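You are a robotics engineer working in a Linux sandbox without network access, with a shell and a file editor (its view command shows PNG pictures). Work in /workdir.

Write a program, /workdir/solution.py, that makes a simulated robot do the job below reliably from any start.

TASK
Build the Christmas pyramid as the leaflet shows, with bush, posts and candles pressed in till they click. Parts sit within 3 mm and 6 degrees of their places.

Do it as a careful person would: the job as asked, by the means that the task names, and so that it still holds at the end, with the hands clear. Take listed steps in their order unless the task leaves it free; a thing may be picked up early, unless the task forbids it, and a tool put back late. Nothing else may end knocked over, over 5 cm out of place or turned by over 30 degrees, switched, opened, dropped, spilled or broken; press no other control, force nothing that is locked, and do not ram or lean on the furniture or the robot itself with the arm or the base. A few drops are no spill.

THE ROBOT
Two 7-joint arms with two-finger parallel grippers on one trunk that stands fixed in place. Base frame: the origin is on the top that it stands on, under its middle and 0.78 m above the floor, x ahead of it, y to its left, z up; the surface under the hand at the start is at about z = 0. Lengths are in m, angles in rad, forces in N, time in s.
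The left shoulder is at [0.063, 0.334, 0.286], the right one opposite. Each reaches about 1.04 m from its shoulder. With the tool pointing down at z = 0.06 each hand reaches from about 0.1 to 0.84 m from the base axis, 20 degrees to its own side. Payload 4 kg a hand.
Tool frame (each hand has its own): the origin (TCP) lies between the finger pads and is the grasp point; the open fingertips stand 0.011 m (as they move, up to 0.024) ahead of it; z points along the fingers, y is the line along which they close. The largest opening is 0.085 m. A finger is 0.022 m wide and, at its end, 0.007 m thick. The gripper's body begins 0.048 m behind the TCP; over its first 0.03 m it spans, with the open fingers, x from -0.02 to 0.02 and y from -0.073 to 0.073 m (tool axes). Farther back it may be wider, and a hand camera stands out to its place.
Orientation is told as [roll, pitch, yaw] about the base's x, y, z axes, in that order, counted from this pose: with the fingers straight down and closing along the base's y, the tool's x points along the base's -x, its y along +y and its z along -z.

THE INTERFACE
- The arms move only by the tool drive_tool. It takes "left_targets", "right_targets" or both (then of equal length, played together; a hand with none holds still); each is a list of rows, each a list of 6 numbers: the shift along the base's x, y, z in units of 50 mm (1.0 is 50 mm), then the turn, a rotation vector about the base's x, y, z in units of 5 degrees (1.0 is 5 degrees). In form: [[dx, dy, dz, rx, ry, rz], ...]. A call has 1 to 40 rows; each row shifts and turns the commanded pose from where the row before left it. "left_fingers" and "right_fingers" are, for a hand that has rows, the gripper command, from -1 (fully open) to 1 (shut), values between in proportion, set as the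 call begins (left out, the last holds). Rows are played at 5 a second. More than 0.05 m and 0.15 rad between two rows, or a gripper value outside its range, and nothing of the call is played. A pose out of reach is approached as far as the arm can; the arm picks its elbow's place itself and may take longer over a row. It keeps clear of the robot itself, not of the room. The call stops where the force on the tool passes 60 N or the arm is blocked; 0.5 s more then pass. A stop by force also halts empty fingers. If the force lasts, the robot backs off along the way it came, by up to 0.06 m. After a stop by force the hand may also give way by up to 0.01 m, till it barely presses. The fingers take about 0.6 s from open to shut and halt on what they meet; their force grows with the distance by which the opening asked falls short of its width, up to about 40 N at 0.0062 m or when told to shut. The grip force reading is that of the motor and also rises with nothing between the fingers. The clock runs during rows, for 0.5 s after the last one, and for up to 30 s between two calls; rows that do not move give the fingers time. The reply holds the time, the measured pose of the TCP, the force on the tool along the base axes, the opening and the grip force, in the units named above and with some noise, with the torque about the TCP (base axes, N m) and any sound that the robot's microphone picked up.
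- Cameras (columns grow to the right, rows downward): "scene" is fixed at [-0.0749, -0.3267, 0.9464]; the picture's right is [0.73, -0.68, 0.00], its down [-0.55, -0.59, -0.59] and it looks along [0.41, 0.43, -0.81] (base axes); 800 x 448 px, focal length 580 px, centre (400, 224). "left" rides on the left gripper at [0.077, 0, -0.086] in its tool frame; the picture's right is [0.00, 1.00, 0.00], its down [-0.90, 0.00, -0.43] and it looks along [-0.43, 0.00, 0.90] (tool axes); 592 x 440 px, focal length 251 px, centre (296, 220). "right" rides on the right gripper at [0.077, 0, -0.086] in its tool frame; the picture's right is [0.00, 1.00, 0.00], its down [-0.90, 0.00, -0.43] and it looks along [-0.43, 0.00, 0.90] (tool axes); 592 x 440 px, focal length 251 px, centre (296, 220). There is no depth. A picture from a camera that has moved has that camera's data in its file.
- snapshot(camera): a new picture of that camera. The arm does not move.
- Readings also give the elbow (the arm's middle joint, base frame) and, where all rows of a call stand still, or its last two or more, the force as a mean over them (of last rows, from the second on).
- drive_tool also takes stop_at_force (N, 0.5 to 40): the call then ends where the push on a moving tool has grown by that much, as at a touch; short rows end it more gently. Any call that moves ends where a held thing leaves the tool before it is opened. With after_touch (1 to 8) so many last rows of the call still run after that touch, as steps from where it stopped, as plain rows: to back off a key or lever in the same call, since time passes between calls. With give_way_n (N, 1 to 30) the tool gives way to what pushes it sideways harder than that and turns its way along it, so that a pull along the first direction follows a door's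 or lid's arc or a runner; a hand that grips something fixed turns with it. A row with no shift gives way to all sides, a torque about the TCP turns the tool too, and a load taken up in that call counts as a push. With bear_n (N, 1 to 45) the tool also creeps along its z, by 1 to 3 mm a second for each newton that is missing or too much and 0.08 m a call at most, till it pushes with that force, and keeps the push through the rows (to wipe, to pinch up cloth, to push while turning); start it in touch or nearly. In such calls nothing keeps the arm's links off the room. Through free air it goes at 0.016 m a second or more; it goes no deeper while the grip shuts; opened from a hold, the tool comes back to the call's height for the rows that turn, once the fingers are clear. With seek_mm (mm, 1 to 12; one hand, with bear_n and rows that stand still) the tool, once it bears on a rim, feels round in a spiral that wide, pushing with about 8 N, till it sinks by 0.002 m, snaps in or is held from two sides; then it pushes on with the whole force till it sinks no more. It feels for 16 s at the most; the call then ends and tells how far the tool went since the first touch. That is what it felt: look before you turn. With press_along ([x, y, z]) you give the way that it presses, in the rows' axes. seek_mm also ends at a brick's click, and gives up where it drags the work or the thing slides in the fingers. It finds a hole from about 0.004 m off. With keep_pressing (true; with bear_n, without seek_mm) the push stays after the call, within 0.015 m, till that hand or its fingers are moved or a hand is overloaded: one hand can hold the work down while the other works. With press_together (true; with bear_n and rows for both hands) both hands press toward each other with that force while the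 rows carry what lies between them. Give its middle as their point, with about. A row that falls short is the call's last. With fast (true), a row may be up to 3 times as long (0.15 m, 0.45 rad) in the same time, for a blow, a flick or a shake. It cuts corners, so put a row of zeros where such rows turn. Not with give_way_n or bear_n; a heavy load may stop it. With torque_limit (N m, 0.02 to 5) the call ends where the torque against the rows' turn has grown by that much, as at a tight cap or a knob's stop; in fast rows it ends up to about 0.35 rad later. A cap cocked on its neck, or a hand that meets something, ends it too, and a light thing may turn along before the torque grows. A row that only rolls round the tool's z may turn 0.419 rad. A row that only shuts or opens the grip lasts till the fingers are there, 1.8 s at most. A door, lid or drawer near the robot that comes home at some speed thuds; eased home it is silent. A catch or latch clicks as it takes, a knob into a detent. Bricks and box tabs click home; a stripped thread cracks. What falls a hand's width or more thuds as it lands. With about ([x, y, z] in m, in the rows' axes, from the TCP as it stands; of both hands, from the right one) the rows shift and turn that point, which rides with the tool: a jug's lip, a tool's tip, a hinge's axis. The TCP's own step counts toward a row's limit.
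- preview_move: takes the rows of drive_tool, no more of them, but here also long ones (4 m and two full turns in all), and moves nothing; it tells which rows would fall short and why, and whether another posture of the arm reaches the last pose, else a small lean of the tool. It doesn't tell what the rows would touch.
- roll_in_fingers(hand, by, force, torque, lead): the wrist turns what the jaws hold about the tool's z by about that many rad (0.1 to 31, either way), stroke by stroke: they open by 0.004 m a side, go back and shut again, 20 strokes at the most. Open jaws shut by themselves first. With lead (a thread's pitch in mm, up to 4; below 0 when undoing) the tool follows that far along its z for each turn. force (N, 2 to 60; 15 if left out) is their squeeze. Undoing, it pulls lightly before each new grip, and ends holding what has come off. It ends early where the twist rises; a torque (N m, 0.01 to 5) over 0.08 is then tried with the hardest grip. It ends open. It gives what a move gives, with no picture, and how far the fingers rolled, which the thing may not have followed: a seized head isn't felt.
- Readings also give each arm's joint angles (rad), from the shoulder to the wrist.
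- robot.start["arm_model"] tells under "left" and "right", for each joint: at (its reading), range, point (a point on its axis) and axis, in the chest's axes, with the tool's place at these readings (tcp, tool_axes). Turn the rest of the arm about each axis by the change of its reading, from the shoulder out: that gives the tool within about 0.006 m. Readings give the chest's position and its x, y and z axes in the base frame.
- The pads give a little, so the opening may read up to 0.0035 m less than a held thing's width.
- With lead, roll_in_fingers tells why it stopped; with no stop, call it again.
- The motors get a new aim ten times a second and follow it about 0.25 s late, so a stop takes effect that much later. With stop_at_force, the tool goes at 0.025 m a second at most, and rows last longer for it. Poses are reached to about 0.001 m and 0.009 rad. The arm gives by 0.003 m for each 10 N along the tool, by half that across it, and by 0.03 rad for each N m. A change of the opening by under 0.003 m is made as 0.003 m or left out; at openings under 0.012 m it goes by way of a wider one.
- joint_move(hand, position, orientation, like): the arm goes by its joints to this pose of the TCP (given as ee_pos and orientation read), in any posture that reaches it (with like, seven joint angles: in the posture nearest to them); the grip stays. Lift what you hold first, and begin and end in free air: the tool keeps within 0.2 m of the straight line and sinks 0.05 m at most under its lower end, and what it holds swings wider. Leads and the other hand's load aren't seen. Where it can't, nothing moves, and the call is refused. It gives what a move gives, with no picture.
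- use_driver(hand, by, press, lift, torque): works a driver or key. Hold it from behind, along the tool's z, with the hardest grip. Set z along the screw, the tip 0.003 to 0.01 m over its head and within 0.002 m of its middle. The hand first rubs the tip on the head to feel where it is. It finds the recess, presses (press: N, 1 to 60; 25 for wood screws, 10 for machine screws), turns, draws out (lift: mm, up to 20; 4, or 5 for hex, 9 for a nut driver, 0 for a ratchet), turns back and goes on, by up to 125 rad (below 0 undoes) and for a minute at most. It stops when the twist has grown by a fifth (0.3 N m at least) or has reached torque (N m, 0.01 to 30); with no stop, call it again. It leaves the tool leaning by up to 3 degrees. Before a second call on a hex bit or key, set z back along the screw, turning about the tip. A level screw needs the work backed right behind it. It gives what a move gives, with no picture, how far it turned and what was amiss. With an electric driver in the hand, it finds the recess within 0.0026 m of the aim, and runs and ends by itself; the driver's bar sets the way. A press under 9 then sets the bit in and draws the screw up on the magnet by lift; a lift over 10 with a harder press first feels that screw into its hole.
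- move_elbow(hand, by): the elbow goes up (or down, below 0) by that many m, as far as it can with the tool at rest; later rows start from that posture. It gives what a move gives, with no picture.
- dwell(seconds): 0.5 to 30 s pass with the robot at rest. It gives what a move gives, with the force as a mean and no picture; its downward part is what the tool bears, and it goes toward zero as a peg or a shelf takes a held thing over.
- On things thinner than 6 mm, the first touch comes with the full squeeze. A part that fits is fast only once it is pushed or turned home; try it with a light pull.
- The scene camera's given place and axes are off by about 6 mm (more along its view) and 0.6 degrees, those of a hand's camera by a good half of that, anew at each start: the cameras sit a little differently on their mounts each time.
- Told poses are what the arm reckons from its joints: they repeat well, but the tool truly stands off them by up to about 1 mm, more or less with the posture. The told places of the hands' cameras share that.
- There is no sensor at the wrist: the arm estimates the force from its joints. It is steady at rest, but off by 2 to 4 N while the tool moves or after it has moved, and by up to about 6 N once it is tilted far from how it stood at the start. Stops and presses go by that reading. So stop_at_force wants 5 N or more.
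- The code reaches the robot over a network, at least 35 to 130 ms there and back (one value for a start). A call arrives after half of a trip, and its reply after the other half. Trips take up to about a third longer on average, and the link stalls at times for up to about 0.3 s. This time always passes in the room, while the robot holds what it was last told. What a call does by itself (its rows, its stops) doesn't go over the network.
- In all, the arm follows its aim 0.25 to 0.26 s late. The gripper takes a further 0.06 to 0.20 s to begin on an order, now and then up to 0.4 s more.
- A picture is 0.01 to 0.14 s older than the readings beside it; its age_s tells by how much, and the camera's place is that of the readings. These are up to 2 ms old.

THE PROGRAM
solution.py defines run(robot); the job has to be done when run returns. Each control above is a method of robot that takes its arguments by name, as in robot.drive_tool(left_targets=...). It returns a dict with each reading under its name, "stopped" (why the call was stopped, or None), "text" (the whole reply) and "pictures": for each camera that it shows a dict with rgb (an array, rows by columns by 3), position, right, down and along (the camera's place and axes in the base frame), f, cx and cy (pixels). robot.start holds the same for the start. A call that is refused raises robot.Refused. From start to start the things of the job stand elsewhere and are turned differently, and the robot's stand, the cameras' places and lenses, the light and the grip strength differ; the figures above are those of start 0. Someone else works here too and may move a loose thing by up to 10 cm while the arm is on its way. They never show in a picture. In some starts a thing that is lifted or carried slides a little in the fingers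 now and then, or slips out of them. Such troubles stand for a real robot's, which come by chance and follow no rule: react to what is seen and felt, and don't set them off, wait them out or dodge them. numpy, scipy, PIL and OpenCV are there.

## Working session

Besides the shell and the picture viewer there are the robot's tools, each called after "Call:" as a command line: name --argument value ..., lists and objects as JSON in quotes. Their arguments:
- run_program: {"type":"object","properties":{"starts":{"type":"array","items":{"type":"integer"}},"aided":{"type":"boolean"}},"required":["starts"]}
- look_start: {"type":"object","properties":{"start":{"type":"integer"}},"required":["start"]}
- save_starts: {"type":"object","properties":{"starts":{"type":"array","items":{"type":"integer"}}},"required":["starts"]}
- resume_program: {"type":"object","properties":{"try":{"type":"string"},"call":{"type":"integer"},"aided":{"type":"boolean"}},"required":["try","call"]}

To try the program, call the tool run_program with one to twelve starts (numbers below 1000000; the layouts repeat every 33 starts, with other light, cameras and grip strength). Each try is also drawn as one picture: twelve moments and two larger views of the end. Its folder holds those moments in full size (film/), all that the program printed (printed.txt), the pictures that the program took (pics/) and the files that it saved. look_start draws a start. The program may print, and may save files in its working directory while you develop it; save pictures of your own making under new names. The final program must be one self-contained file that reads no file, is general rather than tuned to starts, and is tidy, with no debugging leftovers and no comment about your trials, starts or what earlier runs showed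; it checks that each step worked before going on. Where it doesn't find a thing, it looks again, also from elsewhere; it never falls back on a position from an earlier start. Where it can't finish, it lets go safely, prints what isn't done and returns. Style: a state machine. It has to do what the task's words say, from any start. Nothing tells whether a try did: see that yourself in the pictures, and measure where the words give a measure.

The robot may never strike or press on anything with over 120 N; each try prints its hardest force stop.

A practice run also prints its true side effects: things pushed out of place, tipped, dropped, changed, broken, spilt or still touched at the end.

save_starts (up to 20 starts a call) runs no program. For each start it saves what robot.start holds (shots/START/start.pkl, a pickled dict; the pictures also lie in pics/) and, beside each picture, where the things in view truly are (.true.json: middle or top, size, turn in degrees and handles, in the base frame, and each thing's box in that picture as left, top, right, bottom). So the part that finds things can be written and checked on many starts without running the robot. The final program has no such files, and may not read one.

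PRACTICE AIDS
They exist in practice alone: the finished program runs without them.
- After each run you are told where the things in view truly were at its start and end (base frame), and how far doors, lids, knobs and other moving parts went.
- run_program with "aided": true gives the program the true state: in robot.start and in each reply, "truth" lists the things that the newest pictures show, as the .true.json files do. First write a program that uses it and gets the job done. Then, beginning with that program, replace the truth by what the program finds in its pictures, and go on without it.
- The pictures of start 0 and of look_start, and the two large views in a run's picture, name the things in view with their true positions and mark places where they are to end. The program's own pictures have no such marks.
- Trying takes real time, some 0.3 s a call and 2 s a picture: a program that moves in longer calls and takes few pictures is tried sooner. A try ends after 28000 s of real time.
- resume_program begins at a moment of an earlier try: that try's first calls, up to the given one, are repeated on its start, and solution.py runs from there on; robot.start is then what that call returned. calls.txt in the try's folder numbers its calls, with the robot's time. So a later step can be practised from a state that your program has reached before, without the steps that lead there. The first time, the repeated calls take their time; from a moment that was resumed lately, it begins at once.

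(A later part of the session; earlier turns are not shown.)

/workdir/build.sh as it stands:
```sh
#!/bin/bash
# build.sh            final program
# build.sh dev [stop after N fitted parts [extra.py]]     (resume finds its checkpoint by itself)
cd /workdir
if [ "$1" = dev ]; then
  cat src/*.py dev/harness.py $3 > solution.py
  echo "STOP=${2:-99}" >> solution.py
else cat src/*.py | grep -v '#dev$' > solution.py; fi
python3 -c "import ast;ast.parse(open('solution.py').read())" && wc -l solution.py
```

```bash
cd /workdir; cat src/80_job.py
```

```text
# ---------------------------------------------------------------- the job

class State(enum.Enum):
    SURVEY = enum.auto()        # look over the whole table
    SEARCH = enum.auto()        # look round one spot
    FIND = enum.auto()          # bring the list of parts up to date from those pictures
    CHOOSE = enum.auto()        # plan the leaflet's next step
    APPROACH = enum.auto()      # hover over the part and measure it
    GRASP = enum.auto()
    ALIGN = enum.auto()         # carry it over its seat and measure both
    INSERT = enum.auto()
    SET_DOWN = enum.auto()      # put it on the mat, to be gripped anew
    RELEASE = enum.auto()
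    CHECK = enum.auto()         # see that it sits in its seat
    PRESS = enum.auto()         # press on a part that has not clicked yet
    SQUARE = enum.auto()        # turn the turntable or the hub back to where the leaflet has it
    INSPECT = enum.auto()       # look round the finished pyramid
    RECOVER = enum.auto()
    FINISH = enum.auto()
    END = enum.auto()


SURVEY_SPOTS = [(0.23, 0.57, 0), (0.40, 0.52, 10), (0.40, 0.32, 10), (0.40, 0.10, 10), (0.25, 0.08, 0)]
HOPS = np.concatenate([[0 * X], 1.1 * MM * circle(8)[[0, 4, 2, 6, 1, 5, 3, 7]], 2.1 * MM * circle(12)])
MOST_MISHAPS, MOST_SEARCHES = 40, 4


class Job:
    def __init__(self, robot):
        self.link = Link(robot)
        self.hands = [Hand(self.link, name) for name in HANDS]
        self.world = World(self.hands)
        self.planner = Planner(self.world)
        self.hand = self.hands[0]       # the one that works; the other is parked
        self.plan = self.part = None
        self.grip = None                # as it was taken, or as it was last seen to have slid
        self.stance = None              # while the fingers are round a part
        self.views, self.box, self.spot = [], None, None
        self.mishaps, self.mirages = [], []
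        self.surveys = self.searches = self.tries = self.squarings = 0
        self.inspected = self.quitting = False

    def run(self, state=State.SURVEY):
        while state is not State.END:
            checkpoint(self, state)  #dev
            try:
                state = getattr(self, "on_" + state.name.lower())()
            except Failed as trouble:
                print(f"{state.name.lower()}: {trouble}")
                log('FAILED', state.name, trouble)  #dev
                self.mishaps.append(state)
                self.quitting |= len(self.mishaps) >= MOST_MISHAPS
                state = State.RECOVER if len(self.mishaps) < MOST_MISHAPS + 3 else State.FINISH

    # ------------------------------------------------------------ moving and looking

    def park(self, hand):
        place = pose((0.30, 0.63 * hand.side, 0.33), tool_turn(math.pi + 0.5 * hand.side))
        if gap(hand.tool, place)[0] > 0.02:
            go(self.world, hand, place)

    def use(self, hand):
        self.park(next(other for other in self.hands if other is not hand))
        self.hand = hand

    def look_from(self, tools):
        views = []
        for tool in tools:
            try:
                go(self.world, self.hand, tool)
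            except NoWay as trouble:
                log('skipped view', trouble)  #dev
                continue
            views.append(self.hand.look())
        return views

    def look_round(self, point, distance, stride):
        if len(ring(self.world, self.hand, point, distance)) < 5:
            self.use(min(self.hands, key=lambda hand: math.dist(hand.arm.shoulder, point)))
        self.views = self.look_from(ring(self.world, self.hand, point, distance)[::stride])
        self.box, self.spot = around(point, 0.2), None

    def calibrate_camera(self):
        foot, mount = self.world.first(FOOT), self.hand.mount
        views = self.look_from(ring(self.world, self.hand, foot.middle, 0.35))
        if len(views) < 4:
            raise Failed("too few views of the foot")
        foot.place = calibrate(mount, views, FOOT.shape, foot.place)
        spots = carry(foot.place, 0.04 * circle(40) + 0.02 * Z)
        colours = np.concatenate([view.lookup(view.rgb, view.project(spots)) for view in views])
        mount.cast[:2] = np.median(tones(colours), 0)[:2] - FOOT_TONE
        mount.known = True
        log('calibrated', self.hand.name, len(views), eul(mount.error), eul(foot.place), mount.cast, min(refine(FOOT.shape, foot.place, [v], [.001] * 6, slacks=(1, 1, .8)).score for v in views))  #dev

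    def measure_grip(self, view):
        """Tells whether the held part could be seen."""
        fit, slid = fit_grip(self.world, self.hand, view, self.grip, self.plan.grasp.point)
        show('grip', view, [(self.part.kind.shape, fit.place)], occluders(self.world, self.part))  #dev
        if fit.score < 0.35:
            return False
        self.hand.grip = inverse(view.tool) @ fit.place
        self.part.place = self.hand.held
        if slid:
            self.grip = self.hand.grip
        return True

    def measure_seat(self, views):
        """Measures the grip, the foot and what the held part is to go on."""
        world, kind = self.world, self.part.kind
        if not self.measure_grip(views[-1]):
            raise Failed(f"the {kind.name} is not seen in the fingers")
        track_foot(world, views)
        parent = SPINDLE if kind in THREADED else STEPS[kind].parent
        if parent is SPINDLE and not track_spindle(world, views):
            raise Failed("the spindle is not seen")
        if parent in THREADED and not track_rotor(world, world.first(parent), views):
            raise Failed(f"the {parent.name} is not seen")

    # ------------------------------------------------------------ fitting a part

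    def goal(self):
        """The seat's pose, turned as the plan has the part go in."""
        kind, put = self.part.kind, self.plan.put
        place = self.world.first(STEPS[kind].parent).place @ STEPS[kind].seats[put.site.seat]
        if not kind.folds:
            return spun_like(place, put.place)
        return min(likenesses(kind, place), key=lambda like: gap(like, put.place)[1])

    def off_plan(self):
        """Whether the hand would stand elsewhere at the seat than where it is known to have room."""
        return not np.less(gap(self.goal() @ inverse(self.hand.grip), self.plan.put.tool), (6 * MM, 4.5 * DEG)).all()

    def replan(self, to_seat=True):
        """Finds a way to put the part as it is now held into a seat, or else on the mat."""
        old, planner = self.plan.grasp, self.planner
        grasp = Grasp(inverse(self.hand.grip), old.point, old.width, old.cost)
        put = to_seat and planner.stance(self.hand, grasp, planner.seats(self.part))
        put = put or planner.stance(self.hand, grasp, planner.spare_sites(self.part))
        if not put:
            raise Failed(f"no place to put the {self.part.kind.name}")
        self.plan = Plan(self.hand, grasp, self.plan.take, put)
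        log('REPLAN', put.site.seat, put.cost, tooleul(put.tool))  #dev
        return State.SET_DOWN if put.site.seat is None else State.ALIGN

    def steer(self, place):
        """Brings the held part's lower end to a pose more finely than the arm's own steps."""
        hand, tilt = self.hand, np.zeros(3)
        hand.move(place @ inverse(hand.grip), 0.06)
        for _ in range(3):
            miss = level(place[:3, 3] - hand.held[:3, 3])
            log('  miss', miss * 1000, detail=True)  #dev
            if np.linalg.norm(miss) < 0.4 * MM:
                break
            lever = hand.held[2, 3] - hand.tool[2, 3]
            spin = np.cross(Z, miss) / lever
            if np.linalg.norm(miss) > 0.7 * MM or np.linalg.norm(tilt + spin) > 1.6 * DEG or abs(lever) > 0.07:
                hand.step(miss)
            else:
                hand.step(np.zeros(3), spin)
                tilt += spin

    def work_in(self, way, spare=2 * MM):
        """Lowers the held part by a vector, or to within `spare` of that; where it stands on a rim, it tries beside."""
        hand, down = self.hand, unit(way)
        end, last = hand.tool[:3, 3] + way, HOPS[0]
        for hop in HOPS[:21 if self.tries else 9]:
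            if hop.any():
                hand.drive([np.r_[-2.5 * MM * down, 0, 0, 0], np.r_[hop - last, 0, 0, 0]])
            hand.sink(down, (end - hand.tool[:3, 3]) @ down)
            log('  in', np.linalg.norm(way) * 1000, 'hop', hop[:2] * 1000, 'left', (end - hand.tool[:3, 3]) @ down * 1000, 'off', (hand.held[:3, 3] - self.goal()[:3, 3]) * 1000, detail=not hop.any() and (end - hand.tool[:3, 3]) @ down < spare)  #dev
            if (end - hand.tool[:3, 3]) @ down < spare:
                return
            if not hop.any(): show('blocked', hand.look(), [(self.part.kind.shape, hand.held)], (), hand.held[:3, 3]); log('  truth', truth_of(self.link, self.part))  #dev
            last = hop
        raise Failed(f"the {self.part.kind.name} does not go in")

    def thread(self, goal):
        """Passes the held part over the spindle's tip and shoulder."""
        spindle = self.world.first(SPINDLE).place
        self.steer(pose(carry(spindle, (TIP + 3 * MM) * Z), goal[:3, :3]))
        self.work_in(-11 * MM * spindle[:3, 2])
        self.work_in(-(TIP - SHOULDER - 3 * MM) * spindle[:3, 2])

    def reach_in(self, stance, tool):
        self.hand.move(shifted(tool, 0.03 * stance.away))
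        self.stance = stance
        self.hand.move(tool, 0.05, stop_at_force=12)

    def let_go(self):
        stance, self.stance, self.hand.load = self.stance, None, None
        self.hand.open(stance.opening)
        self.hand.move(shifted(self.hand.tool, BACK * stance.away), 0.06)

    def count_as_fitted(self):
        part, step = self.part, STEPS[self.part.kind]
        part.parent, part.seat = self.world.first(step.parent), self.plan.put.site.seat
        part.place = step.resting(part.parent, part.seat)
        if part.kind in (TURNTABLE, HUB):
            part.place = spun_like(part.place, self.hand.tool @ self.hand.grip)
        part.fast = step.clicks and self.link.clicked

    def askew(self):
        """By how much the part's full rotor is turned from where the leaflet has it."""
        rotor = self.part.parent
        if rotor.kind not in THREADED or len(self.world.fitted(self.part.kind)) < self.part.kind.count:
            return 0.0
        wanted = self.world.first(FOOT).place @ STEPS[rotor.kind].seats[0]
        return wrap(yaw_of(rotor.place) - yaw_of(wanted), 2 * math.pi / rotor.kind.folds)

    def undone(self):
        """The parts that are not known to be home, in the leaflet's order."""
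        home = {kind: sum(t.fast or not step.clicks for t in self.world.fitted(kind)) for kind, step in STEPS.items()}
        return [kind for kind in STEPS for _ in range(kind.count - home[kind])]

    # ------------------------------------------------------------ states

    def on_survey(self):
        world, self.views = self.world, []
        aside, yaw = (0.04 * math.sin(2.1 * self.surveys) * (X + Y), math.pi + 0.4 * math.sin(1.3 * self.surveys))
        self.surveys += 1
        for hand in sorted(self.hands, key=lambda hand: hand is not self.hand):
            self.use(hand)
            self.views += self.look_from([pose(aside + (x, y * hand.side, 0.3), tool_turn(yaw, pitch * DEG))
                                          for x, y, pitch in SURVEY_SPOTS])
            if not world.first(FOOT):
                fits = search(FOOT, self.views, (0.2, 0.55, -0.3, 0.35), lambda _: 0.008)
                log('foot', [f.score for f in fits[:2]])  #dev
                if fits and fits[0].score > 0.2:
                    world.add(FOOT, min(likenesses(FOOT, fits[0].place), key=lambda place: abs(yaw_of(place))))
            if world.first(FOOT) and not hand.mount.known:
                self.calibrate_camera()
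        if not all(hand.mount.known for hand in self.hands):
            raise Failed("the foot has not been seen by both hands")
        foot = world.first(FOOT).place
        if not world.mat:
            world.furnish(find_mat(self.views, foot))
        self.box, self.spot = (0.03, 0.62, foot[1, 3] - 0.55, foot[1, 3] + 0.6), None
        return State.FIND

    def on_search(self):
        self.look_round(self.spot, 0.3, 2)
        return State.FIND

    def on_inspect(self):
        self.inspected = True
        self.look_round(self.world.first(FOOT).middle + 0.1 * Z, 0.3, 1)
        return State.FIND

    def on_find(self):
        world = self.world
        review_fitted(world, self.views)
        review_loose(world, [t for t in world.things if not t.parent and t.kind is not FOOT], self.views)
        leads = find_missing(world, self.views, self.box, self.mirages)
        self.views = []
        if not any(world.missing(kind) for kind in STEPS):
            return State.CHOOSE
        self.searches += 1
        if self.searches <= MOST_SEARCHES:
            self.spot = next(iter(leads + [t.middle for t in world.things if t.doubted]), None)
            return State.SEARCH if self.spot is not None and self.searches % 2 else State.SURVEY
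        for thing in world.things:
            if thing.doubted:
                print(f"a {thing.kind.name} went into its seat but could not be seen there")
                thing.doubted = False
        return State.CHOOSE

    def on_choose(self):
        world, undone = self.world, self.undone()
        if self.quitting or not undone:
            return State.FINISH if self.quitting or self.inspected else State.INSPECT
        kind = undone[0]
        self.part = next((t for t in world.fitted(kind) if STEPS[kind].clicks and not t.fast), None)
        if self.part:
            return State.PRESS
        loose = world.loose(kind)
        if not loose:
            return State.SURVEY if self.searches <= MOST_SEARCHES else State.FINISH
        in_the_way = [t for t in loose if np.linalg.norm(level(t.middle - world.first(FOOT).middle)) < 0.11]
        self.plan = self.planner.next_move(in_the_way[:1] or loose, self.hand)
        if not self.plan:
            self.spot = loose[self.searches % len(loose)].middle
            self.searches += 1
            print(f"no way to take a {kind.name} to its place")
            return State.SEARCH if self.searches <= MOST_SEARCHES else State.FINISH
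        self.part, self.tries = self.plan.take.site.thing, 0
        p = self.plan; log('PLAN', kind.name, p.hand.name, 'seat', p.put.site.seat, 'cost', p.take.cost, p.put.cost, 'grasp', tooleul(p.grasp.tool), 'take', tooleul(p.take.tool), round(p.take.opening * 1000), 'put', tooleul(p.put.tool), round(p.put.opening * 1000))  #dev
        return State.APPROACH

    def on_approach(self):
        world, take, part = self.world, self.plan.take, self.part
        self.use(self.plan.hand)
        self.hand.open(take.opening)
        point, place, views = carry(take.place, self.plan.grasp.point), take.place, []
        for side_view in (True, False):
            hover = shifted(place @ self.plan.grasp.tool, BACK * take.away)
            if side_view:
                views = self.look_from(viewpoints(world, self.hand, hover, point, [part], 1))
            else:
                go(world, self.hand, hover)
                views.append(self.hand.look())
            if not views:
                continue
            fit = locate(part.kind, place, views, world.floor, occluders(world, part))
            log('close', fit.score, fit.count, 'moved', eul(inverse(take.place) @ fit.place), truth_of(self.link, Thing(part.kind, fit.place)), detail=fit.score > 0.55)  #dev
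            show('close', views[-1], [(part.kind.shape, fit.place)], occluders(world, part))  #dev
            if fit.score < (0.3 if side_view else 0.38):
                self.spot = part.middle
                self.mirages.append((part.kind, part.place))
                world.remove(part)
                raise Failed(f"the {part.kind.name} is not where it was")
            if fit.score > 0.5 or not side_view:
                part.place = place = fit.place if part.kind.folds else spun_like(fit.place, take.place)
        near = [t for t in world.things if not t.parent and t.kind is not FOOT and t is not part and math.dist(t.middle, point) < 0.08]
        review_loose(world, near, views)
        if not np.less(gap(place @ self.plan.grasp.tool, take.tool), (5 * MM, 7 * DEG)).all():
            log('replanning', gap(place @ self.plan.grasp.tool, take.tool))  #dev
            self.planner.failures.append((self.hand, take.tool))
            return State.CHOOSE
        return State.GRASP

    def on_grasp(self):
        hand, part, grasp = self.hand, self.part, self.plan.grasp
        tool = part.place @ grasp.tool
        self.reach_in(self.plan.take, tool)
        off = inverse(tool) @ hand.tool
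        hand.shut()
        log('grasped', hand.opening * 1000, 'of', grasp.width * 1000, eul(off), hand.reading('wrist_force'), detail=True)  #dev
        if abs(hand.opening - grasp.width + 0.5 * MM) > 3.5 * MM:
            raise Failed(f"the fingers missed the {part.kind.name}")
        self.grip = hand.grip = inverse(grasp.tool @ pose(off[:3, 3] * (1, 0, 1), turn(rotvec(off) * Y)))
        hand.load, self.stance = part, None
        hand.step(self.world.way_out(part) * Z, speed=0.06)
        if not self.measure_grip(hand.look()):
            raise Failed(f"the {part.kind.name} is not seen in the fingers")
        if self.plan.put.site.seat is None:
            return State.SET_DOWN
        return self.replan() if self.off_plan() else State.ALIGN

    def on_align(self):
        world, hand, kind = self.world, self.hand, self.part.kind
        step, threaded = STEPS[kind], kind in THREADED

        def above(height):
            return self.goal() @ pose((step.depth + height) * Z) @ inverse(hand.grip)

        mouth = carry(self.goal(), step.depth * Z)
        hosts = world.all(step.parent) + world.all(BUSH) + world.all(SPINDLE) * threaded
        tools = viewpoints(world, hand, above(0.012), mouth, hosts, 1 + threaded + (self.tries > 0))
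        views = self.look_from(tools)
        if len(views) < 1 + threaded:
            views += self.look_from([above(0.05)])
        if not views:
            raise NoWay(f"no view of the {kind.name}'s seat")
        self.measure_seat(views)
        if self.off_plan():
            return self.replan()
        go(world, hand, above(0.012))
        if not threaded:
            hand.move(above(0.005))
        self.measure_seat(views + [hand.look()])
        return self.replan() if self.off_plan() else State.INSERT

    def on_insert(self):
        hand, kind, goal = self.hand, self.part.kind, self.goal()
        step, axis, self.link.clicked = STEPS[kind], goal[:3, 2], False
        if kind in (TURNTABLE, BEAM):
            self.thread(goal)
        if kind is not TURNTABLE:
            self.steer(goal @ pose((0.018 if kind is BEAM else step.depth + 3 * MM) * Z))
        way = goal[:3, 3] - 1.5 * MM * axis - hand.held[:3, 3]
        self.work_in(way if kind is TURNTABLE else way @ axis * axis, 1.5 * MM + min(0.45 * step.depth, 5 * MM))
        if step.clicks and not self.link.clicked:
            hand.sink(-axis, 0.02, force=28 if hand.tool[2, 2] < -0.95 else 16)
            log('  pressed', self.link.clicked, (hand.held[:3, 3] - goal[:3, 3]) * 1000, detail=self.link.clicked)  #dev
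        return State.RELEASE

    def on_set_down(self):
        hand, put = self.hand, self.plan.put
        go(self.world, hand, shifted(put.place, 0.025 * Z) @ inverse(hand.grip))
        self.measure_grip(hand.look())
        hand.move(shifted(put.place, 0.008 * Z) @ inverse(hand.grip), 0.05, stop_at_force=12)
        hand.sink(-Z, 0.009, force=3)
        self.part.place, self.stance = put.place, put
        self.let_go()
        return State.CHOOSE

    def on_release(self):
        self.count_as_fitted()
        self.plan.put.tool, self.stance = inverse(self.part.parent.place) @ self.hand.tool, self.plan.put
        self.searches, self.squarings, self.inspected = 0, 0, False
        self.let_go()
        self.part.fast &= self.link.clicked
        return State.CHECK

    def on_check(self):
        world, part = self.world, self.part
        views = [self.hand.look()]
        for again in (False, True):
            if again:
                views += self.look_from(viewpoints(world, self.hand, self.hand.tool, part.middle, [part], 2))
            if part.parent.kind in THREADED:
                track_rotor(world, part.parent, views)
            if in_seat(world, part, views) or part.fast:
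                log('FITTED', part.kind.name, part.seat, truth_of(self.link, part), 'askew', self.askew() / DEG)  #dev
                return State.SQUARE if abs(self.askew()) > 3 * DEG and self.squarings < 2 else State.CHOOSE
        part.doubted, self.spot = True, part.middle
        raise Failed(f"the {part.kind.name} is not seen in its seat")

    def on_press(self):
        part = self.part
        top = part.kind.shape.skin[:, 2].max() / MM
        seat_height = STEPS[part.kind].resting(part.parent, part.seat)[2, 3]
        site = Site(part, pose((*carry(part.place, top * MM * Z)[:2], max(seat_height, part.place[2, 3]))))
        for hand in sorted(self.hands, key=lambda hand: hand is not self.hand):
            self.use(hand)
            stance = self.planner.stance(hand, pinch((0, 0, top + 4), 0, 0, (0,))[0], [site])
            if stance:
                go(self.world, hand, shifted(stance.tool, 0.02 * Z))
                hand.shut()
                hand.move(stance.tool, 0.05)
                self.link.clicked = False
                hand.sink(-Z, 0.032, force=46)
                log('  top press', self.link.clicked, (hand.tool[:3, 3] - stance.tool[:3, 3]) * 1000)  #dev
                part.fast = self.link.clicked
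                hand.move(shifted(stance.tool, 0.03 * Z))
                break
        if not part.fast:
            part.parent = part.seat = None
            raise Failed(f"the {part.kind.name} did not click")
        part.place = STEPS[part.kind].resting(part.parent, part.seat)
        return State.CHOOSE

    def on_square(self):
        world, hand, rotor, put = self.world, self.hand, self.part.parent, self.plan.put
        self.squarings += 1
        angle, centre, tool = -self.askew(), rotor.place[:3, 3], rotor.place @ put.tool
        turns = [np.r_[0, 0, 0, angle * share * Z] for share in np.linspace(0, 1, 2 + int(abs(angle) / (2.5 * DEG)))]
        tools, shape = [nudge(tool, by, centre) for by in turns], hand_shape(half_mm(put.opening))
        fixed = [t.body for t in world.things if t is not rotor and t.parent is not rotor]
        log('SQUARE', angle / DEG)  #dev
        if any(hand.arm.nearest(t, hand.joints) is None or nearness(shape, t, fixed) < 2 * MM
               or world.zone_room(carry(t, shape.sparse)).min() < 0 for t in tools):
            return State.CHOOSE
        go(world, hand, shifted(tool, BACK * put.away))
        self.reach_in(put, tool)
        hand.shut()
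        hand.follow(tools[1:])
        world.shift(rotor, nudge(rotor.place, turns[-1], centre))
        self.let_go()
        return State.CHECK

    def on_recover(self):
        world, hand, failed = self.world, self.hand, self.mishaps[-1]
        if not world.mat:
            return State.FINISH if self.quitting or self.surveys > MOST_SEARCHES else State.SURVEY
        if hand.has_lost_load:
            hand.load, self.spot = None, level(self.part.middle)
            if failed is State.INSERT:
                self.count_as_fitted()
                self.part.doubted = True
            else:
                world.remove(self.part)
            hand.step(BACK * Z, speed=0.06)
        if hand.load:
            self.tries += 1
            if self.tries > 1:
                self.planner.failures.append((hand, self.plan.put.tool))
            hand.step(world.way_out(self.part) * Z, speed=0.05)
            return self.replan(self.tries < 4 and not self.quitting)
        if self.stance:
            self.let_go()
        elif world.room(hand, hand.tool) < 1 * MM:
            hand.step(0.03 * Z, speed=0.05)
        if failed in (State.APPROACH, State.GRASP) and self.spot is None:
            self.planner.failures.append((self.plan.hand, self.plan.take.tool))
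        return State.CHOOSE if self.spot is None or self.quitting else State.SEARCH

    def on_finish(self):
        hand, undone = self.hand, self.undone()
        try:
            if hand.load and not hand.has_lost_load:
                hand.sink(-Z, self.world.height(*hand.load.body), force=3)
                hand.load = None
                hand.open(hand.opening + 0.012)
                hand.step(BACK * Z, speed=0.06)
            hand.load = None
            self.park(hand)
        except Failed as trouble:
            print(f"finish: {trouble}")
        print("not done: " + ", ".join(kind.name for kind in undone) if undone else "the pyramid is built")
        return State.END


def run(robot):
    Job(robot).run()
```

```bash
cd /workdir; cat dev/harness.py dev/dry.py dev/off.py lg.sh m.py; cat v/d4.py
```

```text
# ======== development harness
import glob, os, pickle, time, traceback
np.set_printoptions(precision=2, suppress=True, linewidth=250)
DEV = dict(calls=0, t=0, pics=0, t0=time.time())
def fmt(a):
    if isinstance(a, (float, np.floating)): return '%.2f' % a
    if isinstance(a, np.ndarray): return '[' + ' '.join(('%.2f' if abs(a).max() < 3 else '%.1f') % x for x in a.ravel()) + ']'
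    if isinstance(a, (list, tuple)): return '(' + ' '.join(map(fmt, a)) + ')'
    return str(a)
def log(*a, detail=False):
    with open('log.txt', 'a') as f: f.write('%d/%d %s' % (DEV['calls'], DEV['t'], '~' * bool(detail)) + ' '.join(map(fmt, a)) + '\n')
def eul(T): return np.r_[T[:3, 3] * 1000, Rotation.from_matrix(T[:3, :3]).as_euler('xyz') / DEG]
def tooleul(T): return np.r_[T[:3, 3] * 1000, Rotation.from_matrix(T[:3, :3] @ DOWN).as_euler('xyz') / DEG].round().astype(int).tolist()
def show(tag, v, items, others=(), c=None, size=360):
    sh, T = items[-1]; half = max(0.035, min(sh.radius * 1.15, 0.09)) if c is None else 0.045
    c = carry(T, sh.middle) if c is None else c
    uv = v.project(c); s = size / (2 * half * v.focal / max(0.03, carry(inverse(v.camera), c)[2])); org = uv - size / 2 / s
    im = cv2.warpAffine(v.rgb, np.array([[s, 0, -s * org[0]], [0, s, -s * org[1]]]), (size, size), flags=cv2.INTER_CUBIC)
    for sh, T in items:
        for q in (v.project(carry(T, v.contour(sh, T, [o for o in others if o[0] is not sh or o[1] is not T])[0])) - org) * s:
            if 0 < q.min() and q.max() < size: cv2.circle(im, tuple((q * 8).round().astype(int)), 6, (0, 255, 255), -1, cv2.LINE_AA, 3)
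    DEV['pics'] += 1; name = '%04d_%03d_%s' % (DEV['calls'], DEV['pics'] % 1000, tag)
    cv2.putText(im, name, (3, 12), 0, 0.45, (255, 255, 0), 1)
    os.makedirs('o', exist_ok=True); cv2.imwrite('o/' + name + '.jpg', im[..., ::-1])
def truth_of(link, thing):
    T = [t for t in link.readings.get('truth') or [] if thing.kind.name in t['name']]
    if not T or thing.kind.name == 'vane holder': return ''
    t = min(T, key=lambda t: np.linalg.norm(thing.middle - t['centre']))
    return ('truth', (t['centre'] - thing.middle) * 1000, t['yaw'], t['tilt'])
def named():
    d = {k: v for k, v in globals().items() if isinstance(v, Kind)}
    d.update({k + '.shape': v.shape for k, v in list(d.items())})
    d.update({'step%d' % i: s for i, s in enumerate(STEPS.values())})
    d.update({k: v for k, v in globals().items() if isinstance(v, type) and v.__module__ == Kind.__module__})
    d.update({'State.' + s.name: s for s in State})
    return d
def checkpoint(job, state):
    if state.name not in ('CHOOSE', 'INSERT', 'ALIGN', 'FIND', 'RECOVER') or DEV.get('last') == DEV['calls']: return
    DEV['last'] = DEV['calls']
    ids = {id(v): k for k, v in named().items()}; ids[id(job.link)] = 'link'
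    class P(pickle.Pickler):
        def persistent_id(s, o): return ids.get(id(o))
        def reducer_override(s, o):
            if id(type(o)) in ids and not isinstance(o, (type, enum.Enum)): return object.__new__, (type(o),), o.__dict__
            return NotImplemented
    os.makedirs('ck', exist_ok=True); views = job.views
    with open('ck/%d.pkl' % DEV['calls'], 'wb') as f: job.saved = {k: v for k, v in job.link.readings.items() if k != 'pictures'}; P(f).dump((job, state))
    r = job.link.readings
    with open('ck/index.txt', 'a') as f: f.write(' '.join(map(str, [DEV['calls'], r['t'], *r['left_joint angles'], *r['right_joint angles']])) + '\n')
    log('--', state.name, 'cpu %.0f real %.0f' % (time.process_time(), time.time() - DEV['t0']), detail=True)
    if state.name == 'CHOOSE' and sum(bool(t.parent) for t in job.world.things) >= STOP: raise Stop()
class Stop(BaseException): pass
def restore(path, link):
    d = named(); d['link'] = link
    class U(pickle.Unpickler):
        def persistent_load(s, k): return d.get(k, Link)
    return U(open(path, 'rb')).load()
_call = Link.call
def call(self, control, **a):
    try: r = _call(self, control, **a)
    except Failed as e: log('REFUSED', e); raise
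    DEV['calls'] += 1; DEV['t'] = self.readings['t']
    if r.get('stopped') or r.get('heard'): log('  !', control, r.get('stopped'), r.get('heard'), detail=not r.get('stopped') and r.get('heard') == 'snap')
    return r
Link.call = call
def run(robot):
    try:
        if robot.start['t'] > 0:
            r = robot.start; key = np.r_[r['t'], r['left_joint angles'], r['right_joint angles']]
            found = [(np.abs((row[1:] - key) * np.r_[0.01, np.ones(14)]).sum(), os.path.dirname(f), int(row[0])) for f in glob.glob('/workdir/runs/*/ck/index.txt') for row in np.loadtxt(f, ndmin=2)]
            d, folder, n = min(found); log('resume', d * 1000, folder, n)
            link = Link(robot); job, state = restore('%s/%d.pkl' % (folder, n), link); DEV['calls'] = n
            if 'experiment' in globals(): return experiment(job, state)
            job.run(state)
        else: Job(robot).run()
    except Stop: pass
    except Exception:
        log(traceback.format_exc()); print(traceback.format_exc()[-300:])
    print('cpu %.0f real %.0f' % (time.process_time(), time.time() - DEV['t0']))
# dry run of the state machine with perfect (stubbed) perception: python3 dev/dry.py survey:2 | 014_start7:ck
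exec(open('/workdir/dev/off.py').read())
VERB='-v' in sys.argv
def log(*a,detail=False):
    if a[0] in ('PLAN','FAILED','REPLAN','detour','skipped view','SQUARE','replanning') and (VERB or a[0]!='PLAN' or a[4] is None or a[6]+a[7]>5): print('%.0f'%time.process_time(),' '.join(map(fmt,a))[:170])
def show(*a,**k): pass
def checkpoint(*a): pass
def from_survey(s):
    f=Fake(s); job=Job(f); cache=f'/workdir/data/world_{s}.pkl'
    if not os.path.exists(cache):
        S=pickle.load(open(f'/workdir/data/survey_{s}.pkl','rb')); H={h.name:h for h in job.hands}
        for h,e in pickle.load(open(f'/workdir/data/mount_{s}.pkl','rb')).items(): H[h].mount.error=e
        for p in S:
            if p['rgb'].ndim<3: p['rgb']=cv2.imdecode(p['rgb'],1)
        V=[View(p,H[p['hand']].mount,None,p['width']) for p in S if p['tag']=='s']
        F=min(likenesses(FOOT,search(FOOT,V,(.2,.55,-.3,.3),lambda p:.009)[0].place),key=lambda p:abs(yaw_of(p)))
        w=job.world; w.add(FOOT,F); w.furnish(find_mat(V,F)); find_missing(w,V,(0.03,0.62,F[1,3]-.55,F[1,3]+.6),[])
        dump_world(w,cache)
    load_world(job.world,cache); return f,job
def dump_world(w,cache): pickle.dump(([(t.kind.name,t.place) for t in w.things],[(sh.solids[0].__dict__,p) for sh,p in w.stands],w.mat[0].solids[0].outline,w.mat[1]),open(cache,'wb'))
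def load_world(w,cache):
    things,stands,outline,mp=pickle.load(open(cache,'rb')); K={k.name:k for k in [FOOT,VANE_HOLDER,*STEPS]}
    w.things=[Thing(K[n],p) for n,p in things]
    w.stands=[(Shape([next(r for r in STANDS.values() if r.z1==d['z1'])]),p) for d,p in stands]
    w.furnish((Shape([Prism('mat',outline[:,:2]/MM,-20,0)],50),mp))
def dry(f,job):
    global locate,review_loose,track_foot,track_spindle,track_rotor,in_seat,fit_grip,review_fitted,find_missing
    saved=find_missing
    class V:
        def __init__(s,t): s.tool=t
    Hand.look=lambda s:V(s.tool)
    locate=lambda kind,start,*a:Fit(start,.8,200)
    review_loose=track_foot=review_fitted=lambda *a:None
    track_spindle=track_rotor=in_seat=lambda *a:True
    find_missing=lambda *a:[]
    fit_grip=lambda w,h,v,g,p:(Fit(v.tool@g,.8,100),False)
    def shut(s): f.r[s.name+'_grip_width']=job.link.readings[s.name+'_grip_width']=job.plan.grasp.width if job.stance else 0
    Hand.shut=shut
    sink=Hand.sink
    def sink2(s,d,way,force=4):
        if force>10: s.link.clicked=True
        else: sink(s,d,way,force)
    Hand.sink=sink2
    for h in job.hands:
        h.mount.known=True; T=pose((0.30,0.63*h.side,0.33),tool_turn(math.pi+0.5*h.side)); f.put(h.name,T,h.arm.best(T)[0])
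    job.link.readings.update(f.r); job.hand=job.hands[1]; t0=time.process_time()
    job.run(State.CHOOSE); print('sim %.0f cpu %.0f calls %d'%(f.t,time.process_time()-t0,DEV['calls']))
if __name__=='__main__': dry(*from_survey(int(sys.argv[1])))
# offline: load the dev build and a checkpoint.  from dev.off import *
import sys,os
sys.argv=sys.argv
exec(compile(open('/workdir/solution.py').read(),'solution.py','exec'))
exec(open('/workdir/dev/fake.py').read())
def log(*a,detail=False): print(' '.join(map(fmt,a)))
def ck(run,n):
    start=int(run.split('start')[1])%33; f=Fake(start); link=Link(f)
    job,state=restore(f'/workdir/runs/{run}/ck/{n}.pkl',link)
    if hasattr(job,'saved'): f.r.update(job.saved)
    else:
        row=[r for r in np.loadtxt(f'/workdir/runs/{run}/ck/index.txt',ndmin=2) if r[0]==n][0]
        for h,q in zip(job.hands,(row[2:9],row[9:16])): f.put(h.name,h.arm.forward(q)[2],q)
    link.readings.update(f.r); return job,state
import json
def pic(run,name):
    p=json.load(open(f'/workdir/runs/{run}/pics/{name}.json')); p['rgb']=cv2.imread(f'/workdir/runs/{run}/pics/{name}.png')[...,::-1].copy(); return p
def mont(ims,cols,out='/workdir/v/a.jpg'):
    ims=list(ims)
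    while len(ims)%cols: ims.append(ims[0]*0)
    cv2.imwrite(out,np.vstack([np.hstack(ims[i:i+cols]) for i in range(0,len(ims),cols)])[...,::-1])
def zoom(v,items,c,half,size=300,others=()):
    uv=v.project(c); s=size/(2*half*v.focal/carry(inverse(v.camera),c)[2]); org=uv-size/2/s
    im=cv2.warpAffine(v.rgb,np.array([[s,0,-s*org[0]],[0,s,-s*org[1]]]),(size,size),flags=cv2.INTER_CUBIC)
    for sh,T in items:
        for q in (v.project(carry(T,v.contour(sh,T,others)[0]))-org)*s: cv2.circle(im,tuple((q*8).round().astype(int)),6,(0,255,255),-1,cv2.LINE_AA,3)
    return im
#!/bin/bash
# lg.sh run [from-call] [to-call] [all] : compact log ('all' = with detail lines)
sed 's/stopped in row [0-9]* ([a-z]* hand): //; s/; the commanded pose.*//; s/ None//g; s/-0\.00/0/g; s/0\.00/0/g; s/-0\.0\([] ]\)/0\1/g; s/, / /g' /workdir/runs/$1/log.txt | awk -F/ -v n=${2:-0} -v m=${3:-99999} '!(($1+0<n || $1+0>m) && $1 ~ /^[0-9]+$/)' | { if [ -n "$4" ]; then cat; else grep -v '^[0-9/]* ~'; fi; } | cut -c1-${W:-170}
import sys,cv2,numpy as np
# m.py cols size files... -> v/a.jpg (square tiles)
cols,size=int(sys.argv[1]),int(sys.argv[2]); ims=[cv2.resize(cv2.imread(f),(size,size),interpolation=cv2.INTER_AREA) for f in sys.argv[3:]]
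while len(ims)%cols: ims.append(ims[0]*0)
cv2.imwrite('/workdir/v/a.jpg',np.vstack([np.hstack(ims[i:i+cols]) for i in range(0,len(ims),cols)]))
__name__='x'
exec(open('/workdir/dev/dry.py').read())
import collections
def why(w,hand,g,t,place):
    tool=place@g.tool
    if tool[2,2]>-.35: return 'slant'
    sh=hand_shape(half_mm(g.width+.006))
    if min(w.height(hand_shape(half_mm(g.width)),tool),w.height(sh,tool))<.0012: return 'table'
    if hand.arm.best(tool)[1]>8: return 'ik'
    if w.robot_room(sh,tool,hand)<.004: return 'robot'
    if w.zone_room(carry(tool,sh.sparse)).min()<.0015: return 'zone'
    for o in w.things:
        if o is not t and o.kind is not VANE and nearness(sh,tool,[o.body])<.0015: return o.kind.name
    return 'ok'
for s in (2,5,11,18,25,29):
    f,job=from_survey(s); w=job.world
    for h in job.hands:
        T=pose((0.30,0.63*h.side,0.33),tool_turn(math.pi+0.5*h.side)); f.put(h.name,T,h.arm.best(T)[0])
    job.link.readings.update(f.r)
    for t in w.all(VANE)+w.all(SPRUCE):
        if lean_of(t.place)>6*DEG:
            t.place=shifted(t.place,-w.height(*t.body)*Z)
            print(s,t.kind.name,eul(t.place).round().astype(int),[dict(collections.Counter(x for g in GRASPS[t.kind] for p in likenesses(t.kind,t.place) if (x:=why(w,h,g,t,p)) not in('slant',))) for h in job.hands])
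```

```bash
cd /workdir; ./build.sh dev; timeout 200 python3 dev/dry.py 5 | tail -5; ls runs | tail -5; df -h /workdir | tail -1; du -sh runs
```

```text
2254 solution.py
no way to take a spruce to its place
no way to take a spruce to its place
no way to take a spruce to its place
not done: spruce, post, post, beam, candle, candle, candle, candle, hub, vane, vane, vane, vane, vane, vane
sim 273 cpu 23 calls 147
014_start2
014_start7
015_start7
016_start7
017_start7
/dev/vda        252G  2.2G   79G   3% /
626M	runs
```

Call:
run_program --starts '[7,0,3,12]' --aided true

```text
start 7: the program ran to its end; ended at 689 s after 553 calls; force stops 0; side effects: none; picture: runs/018_start7/film.png
truly, at the start (base frame, m): pyramid foot middle [0.36, -0.08, 0.025], turned -90.0 degrees; steel spindle middle [0.47, -0.33, 0.097], turned -90.0 degrees; white turntable middle [0.442, -0.423, 0.023], turned -90.0 degrees; turned spruce middle [0.402, -0.232, 0.038], turned -90.0 degrees; turned spruce middle [0.421, -0.289, 0.038], turned -91.0 degrees; turned spruce middle [0.22, -0.415, 0.038], turned -128.0 degrees; cross beam middle [0.166, -0.065, 0.015], turned 52.0 degrees; red hub middle [0.455, 0.07, 0.027], turned -90.0 degrees; wooden vane middle [0.253, 0.282, 0.022], turned -90.0 degrees; wooden vane middle [0.253, 0.216, 0.022], turned -90.0 degrees; wooden vane middle [0.253, 0.15, 0.022], turned -90.0 degrees; wooden vane middle [0.413, 0.282, 0.022], turned -90.0 degrees; wooden vane middle [0.252, 0.392, 0.007], turned 48.0 degrees; wooden vane middle [0.413, 0.15, 0.022], turned -90.0 degrees; brass bush middle [0.266, 0.102, 0.021], turned -168.0 degrees; turned post middle [0.47, -0.21, 0.083], turned -90.0 degrees
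truly, at the end (base frame, m): pyramid foot middle [0.36, -0.079, 0.025], turned -90.0 degrees; steel spindle middle [0.323, -0.152, 0.038], turned 29.0 degrees; white turntable middle [0.442, -0.423, 0.023], turned -90.0 degrees; turned spruce middle [0.402, -0.232, 0.038], turned -90.0 degrees; turned spruce middle [0.421, -0.289, 0.038], turned -91.0 degrees; turned spruce middle [0.22, -0.415, 0.038], turned -128.0 degrees; cross beam middle [0.166, -0.065, 0.015], turned 52.0 degrees; red hub middle [0.455, 0.07, 0.027], turned -90.0 degrees; wooden vane middle [0.253, 0.282, 0.022], turned -90.0 degrees; wooden vane middle [0.253, 0.216, 0.022], turned -90.0 degrees; wooden vane middle [0.253, 0.15, 0.022], turned -90.0 degrees; wooden vane middle [0.413, 0.282, 0.022], turned -90.0 degrees; wooden vane middle [0.252, 0.392, 0.007], turned 48.0 degrees; wooden vane middle [0.413, 0.15, 0.022], turned -90.0 degrees; brass bush middle [0.36, -0.079, 0.041], turned -171.0 degrees; turned post middle [0.47, -0.21, 0.083], turned -90.0 degrees
grasp: the fingers missed the bush
approach: the bush is not where it was
align: the bush slipped out
insert: the spindle does not go in
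insert: the spindle does not go in
insert: the spindle does not go in
insert: the spindle does not go in
recover: no place to put the spindle
recover: no place to put the spindle
recover: no place to put the spindle
recover: no place to put the spindle
recover: no place to put the spindle
recover: no place to put the spindle
recover: no place to put the spindle
recover: no place to put the spindle
recover: no place to put the spindle
recover: no place to put the spindle
recover: no place to put the spindle
recover: no place to put the spindle
recover: no place to put the spindle
recover: no place to put the spindle
recover: no place to put the spindle
recover: no place to put the spindle
recover: no place to put the spindle
recover: no place to put the spindle
recover: no place to put the spindle
recover: no place to put the spindle
recover: no place to put the spindle
recover: no place to put the spindle
recover: no place to put the spindle
recover: no place to put the spindle
recover: no place to put the spindle
recover: no place to put the spindle
recover: no place to put the spindle
recover: no place to put the spindle
recover: no place to put the spindle
recover: no place to put the spindle
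recover: no place to put the spindle
recover: no place to put the spindle
recover: no place to put the spindle
recover: no place to put the spindle
recover: no place to put the spindle
recover: no place to put the spindle
not done: spindle, turntable, spruce, spruce, spruce, post, post, beam, candle, candle, candle, candle, hub, vane, vane, vane, vane, vane, vane
cpu 70 real 1579

start 0: the program ran to its end; ended at 611 s after 518 calls; force stops 0; side effects: none; picture: runs/018_start0/film.png
truly, at the start (base frame, m): pyramid foot middle [0.36, 0.12, 0.025], turned -90.0 degrees; steel spindle middle [0.47, -0.13, 0.097], turned -90.0 degrees; white turntable middle [0.497, -0.24, 0.023], turned -69.0 degrees; turned spruce middle [0.402, -0.032, 0.038], turned -90.0 degrees; turned spruce middle [0.425, -0.076, 0.038], turned 155.0 degrees; turned spruce middle [0.188, -0.123, 0.038], turned 102.0 degrees; cross beam middle [0.126, 0.129, 0.011], turned -68.0 degrees; red hub middle [0.455, 0.27, 0.027], turned -90.0 degrees; wooden vane middle [0.185, 0.574, 0.007], turned -102.0 degrees; wooden vane middle [0.173, 0.445, 0.012], turned -80.0 degrees; wooden vane middle [0.253, 0.35, 0.022], turned -90.0 degrees; wooden vane middle [0.521, 0.521, 0.007], turned -117.0 degrees; wooden vane middle [0.413, 0.416, 0.022], turned -90.0 degrees; wooden vane middle [0.413, 0.35, 0.022], turned -90.0 degrees; brass bush middle [0.306, 0.279, 0.021], turned -42.0 degrees; turned post middle [0.47, -0.01, 0.083], turned -90.0 degrees
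truly, at the end (base frame, m): pyramid foot middle [0.294, 0.117, 0.025], turned -92.0 degrees; steel spindle middle [0.263, 0.015, 0.033], turned 11.0 degrees; white turntable middle [0.497, -0.24, 0.023], turned -69.0 degrees; turned spruce middle [0.402, -0.032, 0.038], turned -90.0 degrees; turned spruce middle [0.425, -0.076, 0.038], turned 155.0 degrees; turned spruce middle [0.188, -0.123, 0.038], turned 102.0 degrees; cross beam middle [0.126, 0.129, 0.011], turned -68.0 degrees; red hub middle [0.455, 0.27, 0.027], turned -90.0 degrees; wooden vane middle [0.185, 0.574, 0.007], turned -102.0 degrees; wooden vane middle [0.173, 0.445, 0.012], turned -80.0 degrees; wooden vane middle [0.253, 0.35, 0.022], turned -90.0 degrees; wooden vane middle [0.521, 0.521, 0.007], turned -117.0 degrees; wooden vane middle [0.413, 0.416, 0.022], turned -90.0 degrees; wooden vane middle [0.413, 0.35, 0.022], turned -90.0 degrees; brass bush middle [0.294, 0.117, 0.041], turned -50.0 degrees; turned post middle [0.47, -0.01, 0.083], turned -90.0 degrees
insert: the spindle does not go in
insert: the spindle does not go in
insert: the spindle does not go in
insert: the spindle does not go in
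recover: no place to put the spindle
recover: no place to put the spindle
recover: no place to put the spindle
recover: no place to put the spindle
recover: no place to put the spindle
recover: no place to put the spindle
recover: no place to put the spindle
recover: no place to put the spindle
recover: no place to put the spindle
recover: no place to put the spindle
recover: no place to put the spindle
recover: no place to put the spindle
recover: no place to put the spindle
recover: no place to put the spindle
recover: no place to put the spindle
recover: no place to put the spindle
recover: no place to put the spindle
recover: no place to put the spindle
recover: no place to put the spindle
recover: no place to put the spindle
recover: no place to put the spindle
recover: no place to put the spindle
recover: no place to put the spindle
recover: no place to put the spindle
recover: no place to put the spindle
recover: no place to put the spindle
recover: no place to put the spindle
recover: no place to put the spindle
recover: no place to put the spindle
recover: no place to put the spindle
recover: no place to put the spindle
recover: no place to put the spindle
recover: no place to put the spindle
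recover: no place to put the spindle
recover: no place to put the spindle
recover: no place to put the spindle
recover: no place to put the spindle
recover: no place to put the spindle
recover: no place to put the spindle
not done: spindle, turntable, spruce, spruce, spruce, post, post, beam, candle, candle, candle, candle, hub, vane, vane, vane, vane, vane, vane
cpu 58 real 1458

start 3: the program ran to its end; ended at 1231 s after 880 calls; force stops 0; side effects: none; picture: runs/018_start3/film.png
truly, at the start (base frame, m): pyramid foot middle [0.36, 0.12, 0.025], turned -90.0 degrees; steel spindle middle [0.47, -0.13, 0.097], turned -90.0 degrees; white turntable middle [0.43, -0.251, 0.023], turned 88.0 degrees; turned spruce middle [0.402, -0.032, 0.038], turned -90.0 degrees; turned spruce middle [0.402, -0.084, 0.038], turned -90.0 degrees; turned spruce middle [0.218, -0.136, 0.038], turned -163.0 degrees; cross beam middle [0.076, 0.179, 0.006], turned -101.0 degrees; red hub middle [0.455, 0.27, 0.027], turned -90.0 degrees; wooden vane middle [0.188, 0.568, 0.007], turned -40.0 degrees; wooden vane middle [0.253, 0.416, 0.022], turned -90.0 degrees; wooden vane middle [0.253, 0.35, 0.022], turned -90.0 degrees; wooden vane middle [0.413, 0.482, 0.022], turned -90.0 degrees; wooden vane middle [0.413, 0.416, 0.022], turned -90.0 degrees; wooden vane middle [0.377, 0.586, 0.007], turned 64.0 degrees; brass bush middle [0.349, 0.261, 0.021], turned -43.0 degrees; turned post middle [0.47, -0.01, 0.083], turned -90.0 degrees
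truly, at the end (base frame, m): pyramid foot middle [0.36, 0.117, 0.025], turned -90.0 degrees; steel spindle middle [0.359, 0.117, 0.12], turned -35.0 degrees; white turntable middle [0.359, 0.117, 0.071], turned -91.0 degrees; turned spruce middle [0.323, 0.117, 0.092], turned -60.0 degrees; cross beam middle [0.359, 0.117, 0.167], turned 90.0 degrees; red hub middle [0.358, 0.115, 0.202], turned -91.0 degrees; wooden vane middle [0.323, 0.057, 0.199], turned 149.0 degrees; wooden vane middle [0.399, 0.217, 0.029], turned 154.0 degrees; wooden vane middle [0.29, 0.117, 0.2], turned 89.0 degrees; wooden vane middle [0.391, 0.056, 0.2], turned -151.0 degrees; wooden vane middle [0.413, 0.416, 0.022], turned -90.0 degrees; wooden vane middle [0.377, 0.586, 0.007], turned 64.0 degrees; turned post middle [0.359, 0.185, 0.103], turned -75.0 degrees; turned post middle [0.36, 0.049, 0.103], turned 44.0 degrees; pyramid candle middle [0.429, 0.064, 0.065], turned -95.0 degrees; pyramid candle middle [0.29, 0.171, 0.065], turned 50.0 degrees
insert: the candle does not go in
align: no place to put the vane
recover: no place to put the vane
recover: no place to put the vane
recover: no place to put the vane
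recover: no place to put the vane
recover: no place to put the vane
recover: no place to put the vane
recover: no place to put the vane
recover: no place to put the vane
recover: no place to put the vane
recover: no place to put the vane
recover: no place to put the vane
recover: no place to put the vane
recover: no place to put the vane
recover: no place to put the vane
recover: no place to put the vane
recover: no place to put the vane
recover: no place to put the vane
recover: no place to put the vane
recover: no place to put the vane
recover: no place to put the vane
recover: no place to put the vane
recover: no place to put the vane
recover: no place to put the vane
recover: no place to put the vane
recover: no place to put the vane
recover: no place to put the vane
recover: no place to put the vane
recover: no place to put the vane
recover: no place to put the vane
recover: no place to put the vane
recover: no place to put the vane
recover: no place to put the vane
recover: no place to put the vane
recover: no place to put the vane
recover: no place to put the vane
recover: no place to put the vane
recover: no place to put the vane
recover: no place to put the vane
recover: no place to put the vane
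recover: no place to put the vane
recover: no place to put the vane
not done: vane, vane, vane
cpu 120 real 2335

start 12: the program ran to its end; ended at 1141 s after 921 calls; force stops 0; side effects: none; picture: runs/018_start12/film.png
truly, at the start (base frame, m): pyramid foot middle [0.36, -0.08, 0.025], turned -90.0 degrees; steel spindle middle [0.47, -0.33, 0.097], turned -90.0 degrees; white turntable middle [0.226, -0.413, 0.023], turned -100.0 degrees; turned spruce middle [0.402, -0.232, 0.038], turned -90.0 degrees; turned spruce middle [0.402, -0.284, 0.038], turned -90.0 degrees; turned spruce middle [0.429, -0.45, 0.038], turned -75.0 degrees; cross beam middle [0.156, -0.021, 0.015], turned -47.0 degrees; red hub middle [0.455, 0.07, 0.027], turned -90.0 degrees; wooden vane middle [0.236, 0.354, 0.007], turned 90.0 degrees; wooden vane middle [0.253, 0.216, 0.022], turned -90.0 degrees; wooden vane middle [0.253, 0.15, 0.022], turned -90.0 degrees; wooden vane middle [0.394, 0.309, 0.016], turned 113.0 degrees; wooden vane middle [0.413, 0.216, 0.022], turned -90.0 degrees; wooden vane middle [0.413, 0.15, 0.022], turned -90.0 degrees; brass bush middle [0.328, 0.061, 0.021], turned 121.0 degrees; turned post middle [0.47, -0.21, 0.083], turned -90.0 degrees
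truly, at the end (base frame, m): pyramid foot middle [0.365, -0.089, 0.025], turned -91.0 degrees; steel spindle middle [0.365, -0.089, 0.12], turned -81.0 degrees; white turntable middle [0.365, -0.089, 0.071], turned 149.0 degrees; turned spruce middle [0.33, -0.088, 0.092], turned -62.0 degrees; turned spruce middle [0.383, -0.12, 0.092], turned 58.0 degrees; turned spruce middle [0.384, -0.058, 0.092], turned 104.0 degrees; cross beam middle [0.156, -0.02, 0.015], turned -47.0 degrees; red hub middle [0.455, 0.071, 0.027], turned -90.0 degrees; wooden vane middle [0.236, 0.354, 0.007], turned 90.0 degrees; wooden vane middle [0.253, 0.217, 0.022], turned -90.0 degrees; wooden vane middle [0.253, 0.151, 0.022], turned -90.0 degrees; wooden vane middle [0.393, 0.311, 0.015], turned 110.0 degrees; wooden vane middle [0.413, 0.217, 0.022], turned -90.0 degrees; wooden vane middle [0.413, 0.151, 0.022], turned -90.0 degrees; brass bush middle [0.365, -0.089, 0.041], turned 119.0 degrees; turned post middle [0.364, -0.157, 0.103], turned -152.0 degrees
grasp: the bush slipped out
insert: the spindle does not go in
insert: the spindle does not go in
insert: the spindle does not go in
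align: the right hand ended 4 mm and 0 degrees short
insert: the post does not go in
insert: the post does not go in
insert: the post does not go in
recover: no place to put the post
recover: no place to put the post
recover: no place to put the post
recover: no place to put the post
recover: no place to put the post
recover: no place to put the post
recover: no place to put the post
recover: no place to put the post
recover: no place to put the post
recover: no place to put the post
recover: no place to put the post
recover: no place to put the post
recover: no place to put the post
recover: no place to put the post
recover: no place to put the post
recover: no place to put the post
recover: no place to put the post
recover: no place to put the post
recover: no place to put the post
recover: no place to put the post
recover: no place to put the post
recover: no place to put the post
recover: no place to put the post
recover: no place to put the post
recover: no place to put the post
recover: no place to put the post
recover: no place to put the post
recover: no place to put the post
recover: no place to put the post
recover: no place to put the post
recover: no place to put the post
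recover: no place to put the post
recover: no place to put the post
recover: no place to put the post
recover: no place to put the post
not done: post, post, beam, candle, candle, candle, candle, hub, vane, vane, vane, vane, vane, vane
cpu 94 real 2858
```

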